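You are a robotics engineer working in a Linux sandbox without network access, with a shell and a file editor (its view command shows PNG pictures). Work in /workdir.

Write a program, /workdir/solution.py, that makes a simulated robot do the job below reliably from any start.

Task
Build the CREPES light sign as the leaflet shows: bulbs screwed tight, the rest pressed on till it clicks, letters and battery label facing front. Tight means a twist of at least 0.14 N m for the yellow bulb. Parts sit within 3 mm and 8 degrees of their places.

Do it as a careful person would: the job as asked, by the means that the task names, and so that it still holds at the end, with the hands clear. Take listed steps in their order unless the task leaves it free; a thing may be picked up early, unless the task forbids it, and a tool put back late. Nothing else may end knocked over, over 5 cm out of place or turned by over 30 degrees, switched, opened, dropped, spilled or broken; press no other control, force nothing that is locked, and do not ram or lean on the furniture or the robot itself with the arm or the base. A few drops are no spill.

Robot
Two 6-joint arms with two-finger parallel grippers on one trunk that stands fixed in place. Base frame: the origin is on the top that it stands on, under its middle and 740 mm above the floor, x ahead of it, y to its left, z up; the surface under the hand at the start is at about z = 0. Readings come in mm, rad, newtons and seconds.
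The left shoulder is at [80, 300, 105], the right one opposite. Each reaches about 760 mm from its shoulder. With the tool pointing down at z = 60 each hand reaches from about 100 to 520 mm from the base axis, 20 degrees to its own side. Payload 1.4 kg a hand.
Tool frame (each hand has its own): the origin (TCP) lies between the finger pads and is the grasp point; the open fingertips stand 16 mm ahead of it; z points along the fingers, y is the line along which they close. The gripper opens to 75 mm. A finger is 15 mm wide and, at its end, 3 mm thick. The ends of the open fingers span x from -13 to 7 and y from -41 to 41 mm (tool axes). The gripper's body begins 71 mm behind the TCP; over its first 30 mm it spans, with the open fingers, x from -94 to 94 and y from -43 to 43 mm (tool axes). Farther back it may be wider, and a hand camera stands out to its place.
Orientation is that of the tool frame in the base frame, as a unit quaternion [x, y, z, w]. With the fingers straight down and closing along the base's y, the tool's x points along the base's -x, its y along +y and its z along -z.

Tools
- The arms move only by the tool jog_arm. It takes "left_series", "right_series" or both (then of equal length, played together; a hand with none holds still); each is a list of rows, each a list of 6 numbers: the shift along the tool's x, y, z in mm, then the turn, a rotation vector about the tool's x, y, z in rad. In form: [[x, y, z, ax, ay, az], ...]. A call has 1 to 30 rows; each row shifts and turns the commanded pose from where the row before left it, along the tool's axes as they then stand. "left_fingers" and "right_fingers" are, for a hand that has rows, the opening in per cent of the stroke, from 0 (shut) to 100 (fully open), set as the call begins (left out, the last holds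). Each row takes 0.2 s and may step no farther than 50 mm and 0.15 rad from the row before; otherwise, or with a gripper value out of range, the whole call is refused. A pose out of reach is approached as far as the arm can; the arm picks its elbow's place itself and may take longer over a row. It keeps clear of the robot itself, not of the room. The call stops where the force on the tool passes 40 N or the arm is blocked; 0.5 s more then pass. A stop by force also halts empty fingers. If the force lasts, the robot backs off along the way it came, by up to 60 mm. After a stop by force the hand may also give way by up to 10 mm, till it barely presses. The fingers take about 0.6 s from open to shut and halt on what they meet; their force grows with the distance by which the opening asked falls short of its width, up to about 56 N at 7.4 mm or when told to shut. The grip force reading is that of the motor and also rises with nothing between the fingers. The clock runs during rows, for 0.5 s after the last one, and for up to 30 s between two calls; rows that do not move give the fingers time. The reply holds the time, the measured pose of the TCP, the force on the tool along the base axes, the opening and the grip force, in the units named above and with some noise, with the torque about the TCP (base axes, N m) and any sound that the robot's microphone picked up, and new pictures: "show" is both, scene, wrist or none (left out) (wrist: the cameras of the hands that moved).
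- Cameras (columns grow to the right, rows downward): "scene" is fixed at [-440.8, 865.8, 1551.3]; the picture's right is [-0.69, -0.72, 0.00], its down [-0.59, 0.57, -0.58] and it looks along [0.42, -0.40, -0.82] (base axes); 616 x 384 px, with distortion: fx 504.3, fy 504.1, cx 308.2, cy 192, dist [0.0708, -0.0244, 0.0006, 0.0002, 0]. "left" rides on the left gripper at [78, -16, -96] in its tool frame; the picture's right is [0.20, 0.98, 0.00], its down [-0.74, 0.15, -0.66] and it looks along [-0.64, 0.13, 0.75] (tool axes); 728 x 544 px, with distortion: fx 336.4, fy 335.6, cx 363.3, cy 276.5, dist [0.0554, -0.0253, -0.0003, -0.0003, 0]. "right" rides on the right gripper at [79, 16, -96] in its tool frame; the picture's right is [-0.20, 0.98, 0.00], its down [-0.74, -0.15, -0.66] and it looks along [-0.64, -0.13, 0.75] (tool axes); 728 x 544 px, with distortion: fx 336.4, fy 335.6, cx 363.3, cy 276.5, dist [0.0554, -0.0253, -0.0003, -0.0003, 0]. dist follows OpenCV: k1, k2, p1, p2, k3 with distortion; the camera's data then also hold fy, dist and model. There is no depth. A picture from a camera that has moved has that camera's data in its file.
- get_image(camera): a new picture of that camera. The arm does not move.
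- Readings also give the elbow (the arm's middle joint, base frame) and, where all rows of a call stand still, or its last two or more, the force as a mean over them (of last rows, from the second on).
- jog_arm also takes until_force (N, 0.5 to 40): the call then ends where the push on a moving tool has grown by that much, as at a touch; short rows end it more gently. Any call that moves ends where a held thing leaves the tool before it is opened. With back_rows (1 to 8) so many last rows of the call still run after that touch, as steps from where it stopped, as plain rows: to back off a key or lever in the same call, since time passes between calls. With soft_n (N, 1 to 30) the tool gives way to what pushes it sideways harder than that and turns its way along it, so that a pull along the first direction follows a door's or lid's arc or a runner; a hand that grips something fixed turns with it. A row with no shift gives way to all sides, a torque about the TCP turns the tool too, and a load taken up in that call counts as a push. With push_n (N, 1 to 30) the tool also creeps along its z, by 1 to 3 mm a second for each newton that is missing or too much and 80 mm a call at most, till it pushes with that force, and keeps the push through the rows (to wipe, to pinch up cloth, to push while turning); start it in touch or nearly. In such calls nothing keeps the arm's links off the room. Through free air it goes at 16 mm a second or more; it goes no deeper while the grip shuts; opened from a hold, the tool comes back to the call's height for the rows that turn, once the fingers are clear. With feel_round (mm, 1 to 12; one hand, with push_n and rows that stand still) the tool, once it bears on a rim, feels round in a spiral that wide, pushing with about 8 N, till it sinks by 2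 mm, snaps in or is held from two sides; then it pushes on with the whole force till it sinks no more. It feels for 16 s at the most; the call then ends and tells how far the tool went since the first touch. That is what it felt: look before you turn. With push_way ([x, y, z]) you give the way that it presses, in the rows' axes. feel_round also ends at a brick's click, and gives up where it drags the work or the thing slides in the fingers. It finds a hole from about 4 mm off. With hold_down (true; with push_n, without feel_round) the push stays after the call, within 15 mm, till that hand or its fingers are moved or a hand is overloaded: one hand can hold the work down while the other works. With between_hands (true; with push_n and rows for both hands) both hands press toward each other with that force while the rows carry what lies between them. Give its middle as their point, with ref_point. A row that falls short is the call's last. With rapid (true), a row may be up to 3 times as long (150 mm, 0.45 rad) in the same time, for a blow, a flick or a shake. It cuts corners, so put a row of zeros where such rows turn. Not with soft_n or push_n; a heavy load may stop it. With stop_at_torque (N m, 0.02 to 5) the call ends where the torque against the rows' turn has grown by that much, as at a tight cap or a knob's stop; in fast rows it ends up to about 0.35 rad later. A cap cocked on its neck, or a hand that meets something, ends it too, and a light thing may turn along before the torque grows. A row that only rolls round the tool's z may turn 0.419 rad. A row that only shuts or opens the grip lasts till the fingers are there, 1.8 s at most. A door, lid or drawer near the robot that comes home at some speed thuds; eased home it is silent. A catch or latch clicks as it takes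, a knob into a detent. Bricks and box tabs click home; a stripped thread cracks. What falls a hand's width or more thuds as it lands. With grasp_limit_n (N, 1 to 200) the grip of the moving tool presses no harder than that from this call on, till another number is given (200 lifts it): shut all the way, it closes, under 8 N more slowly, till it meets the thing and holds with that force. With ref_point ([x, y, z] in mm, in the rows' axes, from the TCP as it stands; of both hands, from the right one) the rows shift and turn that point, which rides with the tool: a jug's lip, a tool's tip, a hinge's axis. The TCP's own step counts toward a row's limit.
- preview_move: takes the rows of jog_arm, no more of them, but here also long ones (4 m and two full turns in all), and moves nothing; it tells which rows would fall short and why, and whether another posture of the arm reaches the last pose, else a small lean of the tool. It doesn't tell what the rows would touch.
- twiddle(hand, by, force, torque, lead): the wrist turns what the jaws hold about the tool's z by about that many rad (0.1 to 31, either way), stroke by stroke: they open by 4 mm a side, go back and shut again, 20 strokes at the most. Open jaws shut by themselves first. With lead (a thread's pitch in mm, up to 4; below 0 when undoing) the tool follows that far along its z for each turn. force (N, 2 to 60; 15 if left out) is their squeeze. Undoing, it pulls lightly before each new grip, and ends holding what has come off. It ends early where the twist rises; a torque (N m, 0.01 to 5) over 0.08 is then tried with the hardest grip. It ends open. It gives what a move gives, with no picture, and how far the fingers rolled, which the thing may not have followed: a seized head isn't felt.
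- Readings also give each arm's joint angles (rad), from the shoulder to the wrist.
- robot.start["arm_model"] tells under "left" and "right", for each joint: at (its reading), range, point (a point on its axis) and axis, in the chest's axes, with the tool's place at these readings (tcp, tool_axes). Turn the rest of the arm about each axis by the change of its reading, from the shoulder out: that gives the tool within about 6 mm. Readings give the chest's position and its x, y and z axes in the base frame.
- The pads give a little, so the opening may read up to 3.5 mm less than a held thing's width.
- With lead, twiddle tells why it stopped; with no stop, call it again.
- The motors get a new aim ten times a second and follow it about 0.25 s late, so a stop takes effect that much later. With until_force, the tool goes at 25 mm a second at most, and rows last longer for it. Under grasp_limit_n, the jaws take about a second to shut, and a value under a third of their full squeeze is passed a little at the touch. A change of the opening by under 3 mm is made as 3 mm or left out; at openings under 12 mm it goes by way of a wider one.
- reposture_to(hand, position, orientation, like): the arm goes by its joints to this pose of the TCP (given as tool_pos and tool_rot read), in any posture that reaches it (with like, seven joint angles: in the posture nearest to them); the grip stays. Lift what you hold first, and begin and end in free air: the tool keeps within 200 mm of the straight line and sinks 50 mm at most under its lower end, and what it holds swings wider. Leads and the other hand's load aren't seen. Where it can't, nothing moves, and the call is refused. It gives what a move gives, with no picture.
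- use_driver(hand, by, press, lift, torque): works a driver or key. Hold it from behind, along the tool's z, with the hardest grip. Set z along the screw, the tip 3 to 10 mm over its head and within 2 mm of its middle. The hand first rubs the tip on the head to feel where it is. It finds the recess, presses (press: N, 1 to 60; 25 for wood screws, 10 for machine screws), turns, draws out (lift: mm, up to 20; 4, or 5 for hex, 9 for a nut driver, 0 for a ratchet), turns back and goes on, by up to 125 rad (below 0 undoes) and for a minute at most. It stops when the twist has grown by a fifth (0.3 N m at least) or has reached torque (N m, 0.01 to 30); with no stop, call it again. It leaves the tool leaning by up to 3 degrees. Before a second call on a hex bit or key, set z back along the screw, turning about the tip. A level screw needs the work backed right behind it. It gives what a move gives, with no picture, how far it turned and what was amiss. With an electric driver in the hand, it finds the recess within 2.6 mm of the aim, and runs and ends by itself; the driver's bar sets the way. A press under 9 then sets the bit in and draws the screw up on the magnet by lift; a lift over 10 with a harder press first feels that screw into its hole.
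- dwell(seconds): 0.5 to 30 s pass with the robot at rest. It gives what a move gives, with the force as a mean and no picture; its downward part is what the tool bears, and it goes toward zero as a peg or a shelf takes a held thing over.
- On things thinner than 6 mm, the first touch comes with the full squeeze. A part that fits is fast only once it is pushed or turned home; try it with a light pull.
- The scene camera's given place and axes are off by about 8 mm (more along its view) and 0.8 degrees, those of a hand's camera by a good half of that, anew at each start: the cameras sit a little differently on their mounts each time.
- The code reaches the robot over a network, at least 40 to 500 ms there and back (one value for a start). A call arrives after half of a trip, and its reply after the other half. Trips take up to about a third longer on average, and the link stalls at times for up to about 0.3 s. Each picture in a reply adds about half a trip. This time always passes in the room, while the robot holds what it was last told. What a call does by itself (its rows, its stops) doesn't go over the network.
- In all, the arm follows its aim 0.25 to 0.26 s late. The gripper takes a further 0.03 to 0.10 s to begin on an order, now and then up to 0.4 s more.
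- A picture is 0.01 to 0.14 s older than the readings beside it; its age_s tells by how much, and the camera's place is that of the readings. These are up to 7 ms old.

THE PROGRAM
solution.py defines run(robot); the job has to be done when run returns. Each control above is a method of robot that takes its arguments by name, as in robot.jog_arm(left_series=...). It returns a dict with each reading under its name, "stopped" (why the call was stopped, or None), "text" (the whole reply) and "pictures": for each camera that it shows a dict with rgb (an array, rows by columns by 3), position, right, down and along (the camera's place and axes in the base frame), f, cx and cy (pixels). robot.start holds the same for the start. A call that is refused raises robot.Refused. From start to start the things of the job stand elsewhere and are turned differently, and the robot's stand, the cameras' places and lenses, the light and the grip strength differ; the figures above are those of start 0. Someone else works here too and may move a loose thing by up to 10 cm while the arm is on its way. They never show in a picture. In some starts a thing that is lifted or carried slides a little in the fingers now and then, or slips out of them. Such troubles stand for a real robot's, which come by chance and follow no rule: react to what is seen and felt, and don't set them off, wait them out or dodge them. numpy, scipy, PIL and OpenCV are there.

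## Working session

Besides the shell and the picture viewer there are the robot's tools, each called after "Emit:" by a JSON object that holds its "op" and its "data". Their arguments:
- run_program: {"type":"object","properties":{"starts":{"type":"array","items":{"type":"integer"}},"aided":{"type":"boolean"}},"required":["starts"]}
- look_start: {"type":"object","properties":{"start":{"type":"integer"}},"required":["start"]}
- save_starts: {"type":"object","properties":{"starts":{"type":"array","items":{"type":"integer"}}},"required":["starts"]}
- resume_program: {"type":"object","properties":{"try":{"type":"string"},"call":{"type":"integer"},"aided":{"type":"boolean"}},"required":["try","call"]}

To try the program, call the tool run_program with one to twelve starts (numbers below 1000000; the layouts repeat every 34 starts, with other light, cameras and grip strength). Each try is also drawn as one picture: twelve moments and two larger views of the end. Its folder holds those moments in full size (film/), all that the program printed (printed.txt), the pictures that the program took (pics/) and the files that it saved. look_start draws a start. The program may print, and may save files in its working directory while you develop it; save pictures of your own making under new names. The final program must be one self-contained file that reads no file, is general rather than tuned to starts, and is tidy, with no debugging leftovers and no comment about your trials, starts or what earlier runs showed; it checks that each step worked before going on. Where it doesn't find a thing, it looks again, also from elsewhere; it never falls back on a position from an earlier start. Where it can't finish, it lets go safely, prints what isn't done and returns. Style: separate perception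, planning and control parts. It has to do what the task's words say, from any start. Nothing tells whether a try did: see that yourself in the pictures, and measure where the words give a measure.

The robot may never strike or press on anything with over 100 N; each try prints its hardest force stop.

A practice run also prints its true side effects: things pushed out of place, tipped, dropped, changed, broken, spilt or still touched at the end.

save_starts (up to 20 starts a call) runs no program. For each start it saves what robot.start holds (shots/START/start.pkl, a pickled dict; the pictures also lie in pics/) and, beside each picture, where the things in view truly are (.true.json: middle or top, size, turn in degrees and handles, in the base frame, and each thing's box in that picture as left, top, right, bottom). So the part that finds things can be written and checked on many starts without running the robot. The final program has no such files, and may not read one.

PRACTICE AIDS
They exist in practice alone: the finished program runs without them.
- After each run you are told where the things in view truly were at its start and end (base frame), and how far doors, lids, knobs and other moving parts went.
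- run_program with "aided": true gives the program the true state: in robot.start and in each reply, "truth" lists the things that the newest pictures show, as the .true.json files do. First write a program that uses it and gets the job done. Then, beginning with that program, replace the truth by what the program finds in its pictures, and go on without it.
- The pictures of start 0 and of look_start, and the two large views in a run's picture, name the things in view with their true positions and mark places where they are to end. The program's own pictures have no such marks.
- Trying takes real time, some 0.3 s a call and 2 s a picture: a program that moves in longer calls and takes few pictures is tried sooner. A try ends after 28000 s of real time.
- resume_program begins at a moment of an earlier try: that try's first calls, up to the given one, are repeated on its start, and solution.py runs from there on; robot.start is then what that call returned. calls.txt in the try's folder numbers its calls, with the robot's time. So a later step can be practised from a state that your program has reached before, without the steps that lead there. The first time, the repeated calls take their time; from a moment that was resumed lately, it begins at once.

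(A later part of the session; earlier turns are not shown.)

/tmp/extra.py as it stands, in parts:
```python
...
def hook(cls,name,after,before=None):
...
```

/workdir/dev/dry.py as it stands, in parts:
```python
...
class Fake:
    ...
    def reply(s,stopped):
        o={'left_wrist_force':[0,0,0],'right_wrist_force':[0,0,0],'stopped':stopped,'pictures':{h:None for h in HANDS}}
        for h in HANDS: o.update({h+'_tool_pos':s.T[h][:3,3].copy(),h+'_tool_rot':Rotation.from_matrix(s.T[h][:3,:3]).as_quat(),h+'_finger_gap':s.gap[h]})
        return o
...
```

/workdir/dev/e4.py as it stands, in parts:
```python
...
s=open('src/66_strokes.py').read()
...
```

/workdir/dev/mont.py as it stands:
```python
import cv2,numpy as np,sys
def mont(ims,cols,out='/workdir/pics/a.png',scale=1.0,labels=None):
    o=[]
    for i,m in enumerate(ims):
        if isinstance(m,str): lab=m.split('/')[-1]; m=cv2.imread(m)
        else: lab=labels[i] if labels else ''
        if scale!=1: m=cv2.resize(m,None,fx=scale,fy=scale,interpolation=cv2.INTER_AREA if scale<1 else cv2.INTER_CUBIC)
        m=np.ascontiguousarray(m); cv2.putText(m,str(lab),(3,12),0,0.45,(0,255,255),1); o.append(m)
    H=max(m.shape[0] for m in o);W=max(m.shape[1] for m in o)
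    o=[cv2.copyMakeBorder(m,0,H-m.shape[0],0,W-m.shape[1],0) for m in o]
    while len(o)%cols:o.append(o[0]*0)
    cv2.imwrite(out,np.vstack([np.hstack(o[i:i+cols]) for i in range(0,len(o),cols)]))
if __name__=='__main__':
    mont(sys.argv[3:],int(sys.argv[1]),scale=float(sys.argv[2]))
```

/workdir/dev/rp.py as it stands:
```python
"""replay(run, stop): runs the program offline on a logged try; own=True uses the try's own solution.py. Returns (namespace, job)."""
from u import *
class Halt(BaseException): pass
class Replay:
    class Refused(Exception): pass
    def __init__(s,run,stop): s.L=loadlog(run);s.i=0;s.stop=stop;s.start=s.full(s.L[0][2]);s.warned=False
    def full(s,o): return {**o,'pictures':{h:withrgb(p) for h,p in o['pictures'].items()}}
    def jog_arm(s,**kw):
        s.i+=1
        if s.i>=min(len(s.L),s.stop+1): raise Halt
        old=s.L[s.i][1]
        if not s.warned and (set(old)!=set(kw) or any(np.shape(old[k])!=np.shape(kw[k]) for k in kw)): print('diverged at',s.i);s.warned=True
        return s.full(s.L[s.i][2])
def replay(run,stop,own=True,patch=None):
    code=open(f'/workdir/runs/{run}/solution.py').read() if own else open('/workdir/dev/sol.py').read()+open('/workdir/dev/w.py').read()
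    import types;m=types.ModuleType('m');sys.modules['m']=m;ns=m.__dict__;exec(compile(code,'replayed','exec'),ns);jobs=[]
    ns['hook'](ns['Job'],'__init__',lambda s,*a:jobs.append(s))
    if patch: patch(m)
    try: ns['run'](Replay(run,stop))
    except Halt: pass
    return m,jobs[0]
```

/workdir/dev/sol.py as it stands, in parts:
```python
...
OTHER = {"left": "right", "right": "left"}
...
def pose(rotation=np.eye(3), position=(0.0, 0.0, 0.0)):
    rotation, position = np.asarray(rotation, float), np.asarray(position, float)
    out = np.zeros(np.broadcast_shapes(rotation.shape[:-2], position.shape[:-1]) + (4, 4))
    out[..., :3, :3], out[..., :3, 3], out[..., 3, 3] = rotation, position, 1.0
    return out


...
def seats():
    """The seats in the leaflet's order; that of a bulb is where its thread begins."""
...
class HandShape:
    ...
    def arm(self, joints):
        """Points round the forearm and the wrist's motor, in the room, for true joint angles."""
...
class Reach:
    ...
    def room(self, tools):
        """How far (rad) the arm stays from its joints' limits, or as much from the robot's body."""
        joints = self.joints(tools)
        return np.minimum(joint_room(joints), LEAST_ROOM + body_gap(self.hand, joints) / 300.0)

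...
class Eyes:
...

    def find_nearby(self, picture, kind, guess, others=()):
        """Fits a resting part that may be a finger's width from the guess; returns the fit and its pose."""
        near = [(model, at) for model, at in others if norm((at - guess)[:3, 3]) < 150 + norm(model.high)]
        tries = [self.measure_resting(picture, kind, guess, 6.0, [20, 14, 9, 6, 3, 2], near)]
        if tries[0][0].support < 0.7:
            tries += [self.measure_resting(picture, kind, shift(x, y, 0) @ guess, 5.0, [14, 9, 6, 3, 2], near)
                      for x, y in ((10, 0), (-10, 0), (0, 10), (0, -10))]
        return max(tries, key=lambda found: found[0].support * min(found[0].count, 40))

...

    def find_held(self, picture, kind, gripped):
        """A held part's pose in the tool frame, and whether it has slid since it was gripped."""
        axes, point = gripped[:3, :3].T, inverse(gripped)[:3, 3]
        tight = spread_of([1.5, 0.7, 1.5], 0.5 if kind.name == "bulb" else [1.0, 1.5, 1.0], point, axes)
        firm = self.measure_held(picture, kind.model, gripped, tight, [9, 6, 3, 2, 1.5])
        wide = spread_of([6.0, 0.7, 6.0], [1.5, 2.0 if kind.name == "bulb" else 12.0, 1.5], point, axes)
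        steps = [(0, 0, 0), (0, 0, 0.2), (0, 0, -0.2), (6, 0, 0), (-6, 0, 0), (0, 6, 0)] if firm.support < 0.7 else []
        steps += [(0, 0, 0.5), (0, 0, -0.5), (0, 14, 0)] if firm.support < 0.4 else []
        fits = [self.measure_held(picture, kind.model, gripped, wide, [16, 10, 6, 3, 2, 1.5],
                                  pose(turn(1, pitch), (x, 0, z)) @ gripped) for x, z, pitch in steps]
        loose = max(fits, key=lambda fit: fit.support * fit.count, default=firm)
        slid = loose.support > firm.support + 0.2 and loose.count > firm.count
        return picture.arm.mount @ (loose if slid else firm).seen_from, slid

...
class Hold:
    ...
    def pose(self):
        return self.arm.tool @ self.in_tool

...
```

```bash
cd /workdir/dev; cat ds.py; cat lb.py; cat u.py | head -60; sed -n 110,235p ../src/40*.py
```

```text
"""ds.py run: dataset of locate/sight calls -> /workdir/runs/RUN/ds.pkl"""
from rp import *
run=sys.argv[1];out=[]
def patch(m):
    def common(s,p):
        C=s.rig.calibration;h=s.mover.hold if hasattr(s,'mover') else s.hold;R=s.rig.robot.r;pic=R.L[R.i][2]['pictures'][p.arm.hand]
        return dict(i=m._S['i'],pic=pic,hand=p.arm.hand,joints=p.joints,gap=p.gap,mount=p.arm.mount,tool=p.tool,values=C.values.copy(),spread=C.spread.copy(),truth=s.rig.reply.get('truth'),
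          other=s.rig.arms[OTHER[p.arm.hand]].joints,things=[(t.kind.name,t.pose.copy(),t.seat is not None) for t in s.room.things],
          hold=h and (h.thing.kind.name,h.in_tool.copy(),h.gripped.copy()))
    m.hook(m.Fitter,'locate',lambda s,r,b,p,seat:out.append({**b,'what':'locate','seat':s.room.seats.index(seat),'result':r,'support':m._S['m'].support}),lambda s,p,seat:common(s,p))
m,job=replay(run,9999,patch=patch)
pickle.dump(out,open(f'/workdir/runs/{run}/ds.pkl','wb'))
"""lb.py runs..: evaluates Fitter.locate on the datasets"""
from u import *
K=kit()
class FA:
    pass
def setup(r):
    C=Calibration();C.values=r['values'].copy();C.spread=r['spread'].copy();C.sightings=[1]
    rig=Rig.__new__(Rig);rig.calibration=C;rig.arms={}
    for h in HANDS:
        a=FA();a.hand=h;a.joints=r['joints'] if h==r['hand'] else r['other'];a.gap=r['gap'];a.mount=r['mount'];rig.arms[h]=a
    rig.shot=lambda h:withrgb(r['pic']);global E
    if 'E' not in globals(): E=Eyes(rig,K)
    E.rig,E.calibration=rig,C
    p=E.picture(rig.arms[r['hand']])
    others=[(K[n].model,T) for n,T,s in r['things'] if s]
    if r['hold']: others.append((K[r['hold'][0]].model,p.tool@r['hold'][1]))
    return E,p,others
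def terr(r,p,base):
    """error of part-to-seat offset, in base axes"""
    if not r['hold'] or not r['truth']: return None
    n=r['hold'][0];w={'bulb':'yellow'}.get(n,n if len(n)>1 else 'letter '+n.lower());seat=seats()[r['seat']]
    mid=carry(p.tool@r['hold'][1],K[n].model.middle);T=[t for t in r['truth'] if w in t['name']];B=r['B']
    if not T: return None
    t=min(T,key=lambda t:norm(np.array(t['centre'])-mid))
    return carry(inverse(base),mid)-carry(inverse(B),np.array(t['centre'],float))
def load(run):
    D=pickle.load(open(f'/workdir/runs/{run}/ds.pkl','rb'));L=pickle.load(open(f'/workdir/runs/{run}/log.pkl','rb'))
    b=[t for n,kw,o in L for t in o.get('truth') or [] if 'base' in t['name']][0]
    for r in D: r['B']=on_table(*b['centre'][:2],np.radians(b['yaw']));r['run']=run
    return D
if __name__=='__main__':
  for run in sys.argv[1:]:
    for r in load(run):
        E,p,others=setup(r);C=E.calibration;seat=seats()[r['seat']]
        f=E.measure(p,E.base,C.base,spread_of(1.0,0.2),[14,9,6,3,2,1.5],others)
        fs=[f];into=inverse(p.camera)
        lever=adjoint(inverse(C.base)@p.tool);sp=spread_of(3.0,0.5,seat.frame[:3,3])+lever@C.doubt(p.arm.hand,p.joints)@lever.T
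        for x,y in ((0,0),(4,0),(-4,0),(0,4),(0,-4)):
            fs.append(fit_model(E.base,p,into@C.base,sp,[6,3,2,1.5] if x or y else [14,9,6,3,2,1.5],[(m,into@T) for m,T in others],into@C.base@shift(x,y,0)))
        g=max(fs,key=lambda f:f.support)
        e=[terr(r,p,p.camera@x.seen_from) for x in (f,g)]
        print(r['i'],seat.name[:8],' '.join('%.2f'%x.support for x in fs),f.count,e[0] if e[0] is None else e[0].round(1),(inverse(f.seen_from@seat.frame)@g.seen_from@seat.frame)[:3,3].round(1))
import sys,pickle,json,time,glob; sys.path.insert(0,'/workdir/dev')
import build; build.build()
from sol import *
from mont import mont
np.set_printoptions(precision=2,suppress=True,linewidth=170)
def loadpic(path):
    j=json.load(open(path[:-4]+'.json')); j['rgb']=cv2.imread(path)[...,::-1]; return j
def q6(r,h): q=r[h+'_joint angles']; return np.array(q[:2]+q[3:])
def tool(r,h): return pose(Rotation.from_quat(r[h+'_tool_rot']).as_matrix(),r[h+'_tool_pos'])
def shots(log):
    L=pickle.load(open(log,'rb'));last=None
    for n,kw,o in L:
        if 'left_tool_pos' in o: last=o
        for h,p in (o.get('pictures') or {}).items(): yield h,p,last
def draw(pic,items,zoom=1,gamma=0.75,crop=None):
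    im=np.uint8(255*(np.clip(pic.rgb[...,::-1],0,255)/255.)**gamma)
    im[pic.hidden>0]=im[pic.hidden>0]*0.8+[0,0,30]
    im=cv2.resize(im,None,fx=zoom,fy=zoom,interpolation=cv2.INTER_CUBIC)
    for k,(m,T) in enumerate(items):
        c=Contour(m,T,pic)
        if not len(c.points): continue
        _,px,n=c.in_picture(T,pic); off,st=c.match(pic,px,n,1.5)
        for p,o,s in zip((px+.5)*zoom-.5,off,st):
            cv2.circle(im,(int(round(p[0])),int(round(p[1]))),0 if zoom<2 else 1,(0,255,0) if s>0.15 and abs(o)<1.5 else (255,0,255),-1)
    if crop is not None: im=im[max(0,int(crop[1]*zoom)):int(crop[3]*zoom),max(0,int(crop[0]*zoom)):int(crop[2]*zoom)]
    return im
def deg(s): s=np.array(s,float).copy(); s[...,3:]*=57.296; return s
def loadlog(run):
    """log entries with a loader for their pictures"""
    L=pickle.load(open(f'/workdir/runs/{run}/log.pkl','rb'));files={h:sorted(glob.glob(f'/workdir/runs/{run}/pics/*_{h}.png'),key=lambda f:int(f.split('/')[-1].split('_')[0])) for h in('left','right','scene')}
    for n,kw,o in L:
        for h,p in o['pictures'].items(): p['file']=files[h].pop(0)
    return L
def withrgb(p): return {**p,'rgb':cv2.imread(p['file'])[...,::-1]}
def truemap(L,G=np.eye(4)):
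    H=np.zeros(MAP_SHAPE,np.int16)
    for t in L:
        if any(w in t['name'] for w in('leaflet','jar','sugar','bulb block')):
            c=t['centre'];T=G@on_table(c[0],c[1],np.radians(t['yaw']));g=np.mgrid[-.5:.5:300j,-.5:.5:150j].reshape(2,-1).T;z=np.ones(len(g))
            if 'jar' in t['name']: z=1.*(np.hypot(*g.T)<.5)
            if 'leaflet' in t['name']: z=np.clip((g[:,1]+.5)*1.8,0.02,1)
            stamp_points(H,carry(T,np.c_[g,z]*t['size']))
    return H
def mapim(room,H=None,spots=True):
    h=room.heights();im=cv2.applyColorMap(np.uint8(np.clip(h,0,300)*.85),cv2.COLORMAP_TURBO);im[h==0]=255;im[h>=900]=90
    im[(h==0)&(room.unexplained()>0)]=215
    if H is not None: im[cv2.morphologyEx(np.uint8(H>1),cv2.MORPH_GRADIENT,disc(1))>0]=(255,0,255)
    if spots:
        for p,d in room.free_spots(None): r,c=map_cells(p);cv2.circle(im,(int(c),int(r)),3,(0,160,0),-1)
    return np.ascontiguousarray(im[::-1,::-1][30:430,20:620])
            cv2.polylines(mask, [hull], True, 1, 2 * grow + 1)


class Contour:
    """The edges of a model that a camera sees, with the material on each side of them."""

    def __init__(self, model, seen_from, picture, blockers=()):
        eye = inverse(seen_from)[:3, 3]
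        view = unit(model.points - eye)
        a, b = np.sum(model.first * view, 1), np.sum(model.second * view, 1)
        rim = a * b < 0
        crease = (np.maximum(a, b) < -0.12) & model.sharp
        mirroring = (model.material == BLUE) & (np.where(rim, np.minimum(a, b), np.maximum(a, b)) > -0.25)
        keep = np.flatnonzero((rim | crease) & ~mirroring)
        view, rim, first, second = view[keep], rim[keep, None], model.first[keep], model.second[keep]
        outward = unit(np.where(rim, np.abs(b[keep, None]) * first + np.abs(a[keep, None]) * second, first + second))
        points = model.points[keep] + model.radius[keep] * outward
        across = np.where(rim, outward, unit(np.cross(view, np.cross(first, second))))
        near_first = (a < b)[keep, None]
        near, far = np.where(near_first, first, second), np.where(near_first, second, first)
        lifted = points + np.where(rim, 1.4 * near - model.sharp[keep, None] * far, near + far)
        seen = carry(seen_from, points)
        visible = (seen[:, 2] > 20.0) & picture.shows(picture.project(seen), -25)
        visible[visible] = model.first_hit(lifted[visible], -view[visible]) == NOTHING
        for blocker, frame in blockers:
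            into = inverse(frame) @ seen_from
            visible[visible] = blocker.first_hit(carry(into, lifted[visible]),
                                                 -view[visible] @ into[:3, :3].T) == NOTHING
        self.index = keep[visible]
        self.points, self.across, self.rim = points[visible], across[visible], rim[visible, 0]
        self.inner = model.material[self.index]
        behind = model.first_hit(self.points + 1.6 * self.across, view[visible])
        self.outer = np.where(self.rim, behind, self.inner)

    def in_picture(self, seen_from, picture):
        """Camera points, pixels and unit normals in the picture."""
        seen = carry(seen_from, self.points)
        across = self.across @ seen_from[:3, :3].T
        pixels = picture.project(seen)
        along = unit(picture.project(seen + 0.2 * np.cross(across, unit(seen))) - pixels)
        normals = along[:, ::-1] * [1, -1]
        sign = np.sign(np.sum(normals * (picture.project(seen + 0.2 * across) - pixels), 1))
        return seen, pixels, normals * sign[:, None]

    def match(self, picture, pixels, normals, reach):
        """How far along its normal each edge is found (pixels), and how well it shows (0 to 1)."""
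        steps = np.arange(-np.ceil(2 * reach) - 3, np.ceil(2 * reach) + 4)
        line = pixels[:, None] + steps[None, :, None] * normals[:, None]
        beside = normals[:, None, ::-1] * [1.2, -1.2]
        colour = sum(picture.colours(line + k * beside) for k in (-1, 0, 1)) / 3
        rows = np.arange(len(pixels))
        slope = np.linalg.norm(colour[:, 4:-2] - colour[:, 2:-4], axis=2)
        level = (colour[:, 5:-1] + colour[:, 1:-5]).sum(2) / 6 + 25.0
        inner, outer = (np.where(side == PALE, STEEL, side) for side in (self.inner, self.outer))
        own, other = picture.look_of(inner[:, None], line), picture.look_of(outer[:, None], line)
        own = np.maximum(own, (inner == BLACK)[:, None] * 0.7 * picture.look_of(PALE, line))
        within = np.maximum(own[:, 1:-5], (inner == YELLOW)[:, None] * own[:, np.maximum(np.arange(-2, len(steps) - 8), 0)])
        plain = (inner == outer) | (inner == STEEL)
        beyond = np.where((self.outer == NOTHING)[:, None], 1 - 0.85 * own, other)
        fitting = within * np.where(plain[:, None], np.maximum(other, 0.5), beyond)[:, 5:-1]
        contrast = np.maximum(slope - 2.0, 0.0) / level
        strength = contrast / (contrast + 0.08) * fitting * picture.shows(line[:, 3:-3])
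        peak = np.zeros(slope.shape, bool)
        peak[:, 1:-1] = (slope[:, 1:-1] >= slope[:, :-2]) & (slope[:, 1:-1] > slope[:, 2:])
        steps = steps[3:-3]
        best = np.argmax(strength * peak * np.exp(-0.5 * (steps / (1.2 * reach)) ** 2), 1).clip(1, len(steps) - 2)
        before, at, after = (slope[rows, best + k] for k in (-1, 0, 1))
        fine = np.clip(0.5 * (after - before) / np.maximum(2 * at - before - after, 1e-6), -0.5, 0.5)
        return steps[best] + fine, (strength * peak)[rows, best] * picture.shows(pixels)


def edge_jacobian(points, seen, normals, rotation, picture):
    """Pixels that each edge moves along its normal for a small step of the model in its own axes."""
    scaled = normals * picture.focal / seen[:, 2:]
    pull = np.c_[scaled, -np.sum(scaled * seen[:, :2], 1) / seen[:, 2]] @ rotation
    return np.c_[pull, np.cross(points, pull)]


@dataclass
class Fit:
    """A model's pose in the camera's axes, what the picture tells of it, and its edges: share met, met, in view."""
    seen_from: np.ndarray
    information: np.ndarray
    support: float
    count: int
    shown: int


def fit_model(model, picture, guess, spread, reaches, blockers=(), start=None):
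    """Moves a model till its edges lie on those of the picture; spread is the guess's covariance."""
    current, firmness = guess if start is None else start, np.linalg.inv(spread)
    for reach in reaches:
        contour = Contour(model, current, picture, blockers)
        if len(contour.points) < 8:
            return Fit(current, np.zeros((6, 6)), 0.0, 0, 0)
        trust = np.where(contour.inner != contour.outer, 1.0, 0.4 if reach < 5 else 0.1)
        trust = np.where(contour.inner == PALE, 1.0, trust * np.where(contour.rim, 1.0, 0.5))
        for _ in range(2):
            _, pixels, normals = contour.in_picture(current, picture)
            offsets, strength = contour.match(picture, pixels, normals, reach)
            found = pixels + offsets[:, None] * normals
            scale = max(0.35 * reach, 0.5)
            for _ in range(3):
                seen = carry(current, contour.points)
                miss = np.sum((found - picture.project(seen)) * normals, 1)
                weight = trust * strength / (1 + (miss / scale) ** 2) / (2.0 * scale) ** 2
                jacobian = edge_jacobian(contour.points, seen, normals, current[:3, :3], picture)
                information = jacobian.T @ (weight[:, None] * jacobian)
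                pull = jacobian.T @ (weight * miss) - firmness @ to_step(inverse(guess) @ current)
                current = current @ from_step(np.linalg.solve(information + firmness, pull))
    usable = picture.shows(pixels) * trust
    met = usable * ramp(strength, 0.1, 0.35) * (np.abs(miss) < 1.5)
    return Fit(current, information, met.sum() / max(usable.sum(), 1.0), int((met > 0.1).sum()), int((usable > 0).sum()))


def spread_of(shifts, turns, about=(0.0, 0.0, 0.0), axes=np.eye(3)):
    """Covariance of a pose step, from deviations (mm, degrees) along given axes about a point."""
    deviations = np.concatenate([np.broadcast_to(shifts, 3), np.radians(np.broadcast_to(turns, 3))])
    spread = adjoint(pose(axes, about)) * deviations
    return spread @ spread.T


def adjoint(frame):
    """Takes a small step in a frame's own axes to the same step in its parent's."""
    rotation = frame[:3, :3]
    return np.block([[rotation, np.cross(frame[:3, 3], rotation.T).T], [np.zeros((3, 3)), rotation]])
```

```bash
cd /workdir/dev; cat > ds.py <<'E'
"""ds.py runs..: dataset of locate/held/sight calls -> /workdir/runs/RUN/ds.pkl"""
from rp import *
def patch(m):
    def common(s,p):
        job=J[0];C=job.rig.calibration;h=job.mover.hold;R=job.rig.robot.r;pic=R.L[R.i][2]['pictures'][p.arm.hand]
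        return dict(i=m._S['i'],pic=pic,hand=p.arm.hand,joints=p.joints,gap=p.gap,mount=p.arm.mount,tool=p.tool,values=C.values.copy(),spread=C.spread.copy(),truth=s.rig.reply.get('truth'),
          other=s.rig.arms[OTHER[p.arm.hand]].joints,things=[(t.kind.name,t.pose.copy(),t.seat is not None) for t in job.room.things],
          hold=h and (h.thing.kind.name,h.in_tool.copy(),h.gripped.copy()))
    m.hook(m.Job,'__init__',lambda s,*a:J.insert(0,s))
    m.hook(m.Fitter,'locate',lambda s,r,b,p,seat:out.append({**b,'what':'locate','seat':s.room.seats.index(seat),'result':r,'support':m._S['m'].support}),lambda s,p,seat:common(s,p))
    m.hook(m.Eyes,'find_held',lambda s,r,b,p,k,g:out.append({**b,'what':'held','result':r}),lambda s,p,k,g:common(s,p))
    m.hook(m.Eyes,'find_nearby',lambda s,r,b,p,k,g,*a:out.append({**b,'what':'sight','kind':k.name,'guess':g,'result':r[1],'support':r[0].support}),lambda s,p,*a:common(s,p))
for run in sys.argv[1:]:
    out=[];J=[];m,job=replay(run,9999,patch=patch)
    pickle.dump(out,open(f'/workdir/runs/{run}/ds.pkl','wb'))
E
sed -i "s/    for r in load(run):/    for r in [r for r in load(run) if r['what']=='locate']:/" lb.py
(nohup python3 ds.py 014_start{8,10,16,6,7} > /tmp/ds1.txt 2>&1 &) ; sleep 5; (nohup python3 ds.py 014_start{14,4,15,11,2} > /tmp/ds2.txt 2>&1 &); sleep 8; cat ../src/65*.py ../src/85*.py; tail -5 ../src/10*.py
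```

```text
# ----------------------------------------------------------------------------------------------
# Planning: chains of transfers that bring a part to its seat
# ----------------------------------------------------------------------------------------------


def opening_for(width, tight=False):
    return np.minimum(width + (9.0 if tight else 22.0), STROKE)


def good_grips(reaches, kind, frame):
    """How many grips take a part that rests on the table with room to spare."""
    poses = kind.alike(frame)[::3]
    tools, gaps = poses[:, None] @ kind.tools, np.tile(opening_for(kind.widths), (len(poses), 1))
    count = 0
    for reach in reaches.values():
        roomy = reach.lifting_room(tools, 12.0) > 0.07
        count += np.sum(reach.entry_clearance(tools[roomy], gaps[roomy]) > 5.0) if roomy.any() else 0
    return count


@dataclass
class Station:
    """Poses in which a part may be left, how far it must go straight up there, what that costs, and the seat there."""
    poses: np.ndarray
    lift: float
    cost: np.ndarray = 0.0
    seat: Seat = None

    def __post_init__(self):
        self.cost = np.zeros(len(self.poses)) + self.cost


@dataclass
class Transfer:
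    """One hand takes the part from one pose and leaves it in another, at a station."""
    hand: str
    grip: Grip
    source: np.ndarray
    target: np.ndarray
    station: Station


class TransferPlanner:
    """The cheapest chain from a station to one of some goals; clearances are checked only as they are needed."""

    def __init__(self, kind, reaches, start, layovers, goals, shunned=(), fewest=1, later_reaches=None):
        self.kind, self.stations, self.fewest = kind, [start, *layovers, *goals], fewest
        self.reaches, self.later_reaches = reaches, later_reaches or reaches
        self.poses = np.concatenate([station.poses for station in self.stations])
        self.station = np.repeat(np.arange(len(self.stations)), [len(station.poses) for station in self.stations])
        self.lift, self.seated = np.array([(station.lift, station.seat is not None) for station in self.stations])[self.station].T
        self.fee = np.concatenate([station.cost for station in self.stations])
        self.first, self.last = self.station == 0, self.station > len(layovers)
        self.free_choice = ~self.first & (self.seated == 0)
        self.costs = np.stack([self._reach_costs(reaches[hand]) for hand in HANDS], 1)
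        lean = np.arccos(np.clip(-kind.tools[:, 2, 2], -1, 1))
        self.costs[self.seated > 0] += np.where([grip.firm for grip in kind.grips], 2.5 * lean ** 2, np.inf)
        for hand, grip in shunned:
            self.costs[self.first, HANDS.index(hand)] += [0.6 * (other is grip) for other in kind.grips]
        self.checked = np.zeros(self.costs.shape[:2], bool)

    def _reach_costs(self, reach):
        room = reach.lifting_room(self.poses[:, None] @ self.kind.tools, self.lift[:, None])
        costs = 12 * np.maximum(0.2 - room, 0) ** 2 + 50 * np.maximum(LEAST_ROOM - room, 0)
        return np.where(room > 0.08 * self.free_choice[:, None], costs, np.inf) + [grip.cost for grip in self.kind.grips]

    def _check(self, index, side):
        """Adds the cost of nearness to obstacles and of a cramped arm for all grips of one hand at one pose."""
        reach = (self.reaches if self.first[index] else self.later_reaches)[HANDS[side]]
        costs = self.costs[index, side]
        open_ = np.flatnonzero(np.isfinite(costs))
        tools = self.poses[index] @ self.kind.tools[open_]
        clear = reach.entry_clearance(tools, opening_for(self.kind.widths[open_], self.seated[index]))
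        joints = reach.joints(tools)
        cramp = np.maximum(np.c_[joints[:, 0] - 1.0, joints[:, 2] - 2.2, joints[:, 1:4].sum(1) - 3.5], 0.0).sum(1)
        squeeze = 0.005 * np.maximum(14 - clear, 0) ** 2 + (0.3 if self.seated[index] else 1.0) * np.maximum(LEAST_CLEARANCE - clear, 0)
        costs[open_] += np.where(clear > 5.0 * self.free_choice[index], squeeze + 0.6 * cramp, np.inf)
        self.checked[index, side] = True

    def _cheapest(self):
        """The least cost as far as is known, and (source, side, grip, target) of each transfer in that chain."""
        costs = self.costs.reshape(len(self.poses), -1)
        arrived, rounds, best = np.where(self.first, 0.0, np.inf), [], (np.inf, 0, 0)
        for count in range(1, 6):
            if count >= best[0]:
                break
            taking = arrived[:, None] + costs
            sources = taking.argmin(0)
            leaving = taking.min(0) + costs
            columns, arrived = leaving.argmin(1), leaving.min(1) + 1.0 + self.fee
            origins = np.arange(len(arrived))
            goal = np.flatnonzero(self.last)[arrived[self.last].argmin()]
            best = min(best, (arrived[goal], count, goal)) if count >= self.fewest else best
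            if self.kind.round:
                order = np.lexsort((arrived, self.station))
                origins = order[np.searchsorted(self.station[order], self.station)]
            arrived = np.where(self.first | self.last, np.inf, arrived[origins])
            rounds.append((sources, columns, origins))
        chain, target = [], best[2]
        for number in reversed(range(best[1] if np.isfinite(best[0]) else 0)):
            sources, columns, _ = rounds[number]
            source = sources[columns[target]]
            chain.insert(0, (source, *divmod(columns[target], len(self.kind.grips)), target))
            target = rounds[number - 1][2][source]
        return best[0], chain

    def plan(self):
        """The cost and the transfers; there are none if no chain is possible."""
        for index, side in product(np.flatnonzero(~self.free_choice), (0, 1)):
            self._check(index, side)
        while True:
            cost, chain = self._cheapest()
            doubtful = {(index, side) for source, side, _, target in chain for index in (source, target)
                        if not self.checked[index, side]}
            if not doubtful:
                return cost, [Transfer(HANDS[side], self.kind.grips[grip], self.poses[source], self.poses[target],
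                                       self.stations[self.station[target]]) for source, side, grip, target in chain]
            for index, side in doubtful:
                for other in np.flatnonzero((self.station == self.station[index]) & ~self.checked[:, side]):
                    self._check(other, side)
# ----------------------------------------------------------------------------------------------
# Control: screwing in a bulb
# ----------------------------------------------------------------------------------------------

STROKE_GAP = 2 * GLOBE_RADIUS + 17.0
# The squeeze (N) and the twist that ends a stroke (N m): for running the bulb down, and for making it tight.
SPINNING, TIGHTENING = (12.0, 0.2), (28.0, 0.33)


class Screwer:
    """Sets a bulb into its socket and turns it tight, stroke by stroke."""

    def __init__(self, fitter):
        self.fitter, self.mover = fitter, fitter.mover
        self.rig, self.eyes, self.room = fitter.rig, fitter.eyes, fitter.room

    def set_in(self, seat, goal):
        """Stands the held bulb, which hangs over a socket, on its thread and lets go of it."""
        for _, goal in self.fitter.entries(seat, goal, 2.0, 3.5):
            self.mover.let_go(goal, STROKE_GAP, seat)
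            return
        raise Setback("the bulb did not go into its socket")

    def inspect(self, arm, thing):
        """Measures a bulb in its socket; returns its pose and how far it has still to sink."""
        picture = self.eyes.picture(arm)
        socket = self.fitter.locate(picture, thing.seat)
        rise = self.eyes.find_on_seat(picture, thing.kind, thing.seat, socket)
        if rise is None:
            thing.seat, thing.dropped = None, True
            self.room.lose(thing)
            raise Setback("the bulb is not in its socket")
        thing.pose = socket @ shift(0, 0, rise)
        return thing.pose, rise + THREAD_LENGTH

    def screw_tight(self, thing):
        """Turns a bulb that stands in its socket till the twist rises, and checks that it has gone down."""
        reaches, planned = self.mover.reaches(thing), thing.pose
        hand, tools = best_stroke(reaches, planned, STROKE_GAP, [hand for hand, grip in thing.shunned if grip is None])
        if len(tools) < 6:
            raise Setback("there is no room to turn the bulb")
        thing.shunned.append((hand, None))
        arm = self.mover.working_arm(hand)
        self.mover.travel(arm, reaches[hand].joints(reaches[hand].eased(tools[0] @ shift(0, 0, -BACK_OFF))), STROKE_GAP)
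        found, left = self.inspect(arm, thing)
        tools, sunk = shift(*(found - planned)[:3, 3]) @ tools, 0.0
        self.mover.move(arm, arm.line(arm.tool, tools[0], (12.0, 0.04)))
        tight = False
        while not tight and sunk < left + 6.0:
            turned, twisted = self.turn(arm, sinking(tools, sunk, left), FAST, *SPINNING)
            sunk += turned * THREAD_PITCH / (2 * np.pi)
            if twisted or sunk > left + 1.5:
                turned, tight = self.turn(arm, sinking(tools, sunk, left), STEADY, *TIGHTENING, span=12)
                sunk += 0.2 + turned * THREAD_PITCH / (2 * np.pi)
        if tight and sunk < left - 5.0:
            self.turn(arm, sinking(tools, sunk, left)[::-1], FAST, TIGHTENING[0], 1.0)
        self.mover.back_off(arm, look=True)
        if self.inspect(arm, thing)[1] > 4.0 or not tight:
            raise Setback("the bulb has not turned tight")
        thing.seated = True

    def turn(self, arm, stroke, pace, squeeze, twist, span=None):
        """Swings the open hand back, grips the globe, turns it and opens; returns the angle and if the twist rose."""
        nearest = np.argmin(norm(to_step(inverse(arm.tool) @ stroke)[:, 3:], axis=1))
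        first = max(min(nearest, len(stroke) - span), 0) if span else 0
        if nearest > first:
            self.mover.move(arm, paced(arm.as_read(stroke[first:nearest + 1][::-1]), SWIFT, True), rapid=True)
        arm.grip(0.0, grasp_limit_n=squeeze)
        if abs(arm.gap - 2 * GLOBE_RADIUS + 1.0) > 5.0:
            self.mover.back_off(arm, STROKE_GAP)
            raise Setback("the bulb was not gripped")
        stopped = arm.jog(paced(arm.as_read(stroke[first:][:span]), pace, True), stop_at_torque=twist)
        reached = np.argmin(norm(to_step(inverse(arm.tool) @ stroke)[:, 3:], axis=1))
        arm.grip(STROKE_GAP)
        return (reached - first) * SWEEP_STEP, "torque" in (stopped or "")


def joint_room(joints):
    """How far (rad) stacked joint angles stay from their limits."""
    return np.minimum(joints - JOINT_LOW, JOINT_HIGH - joints).min(-1)
```

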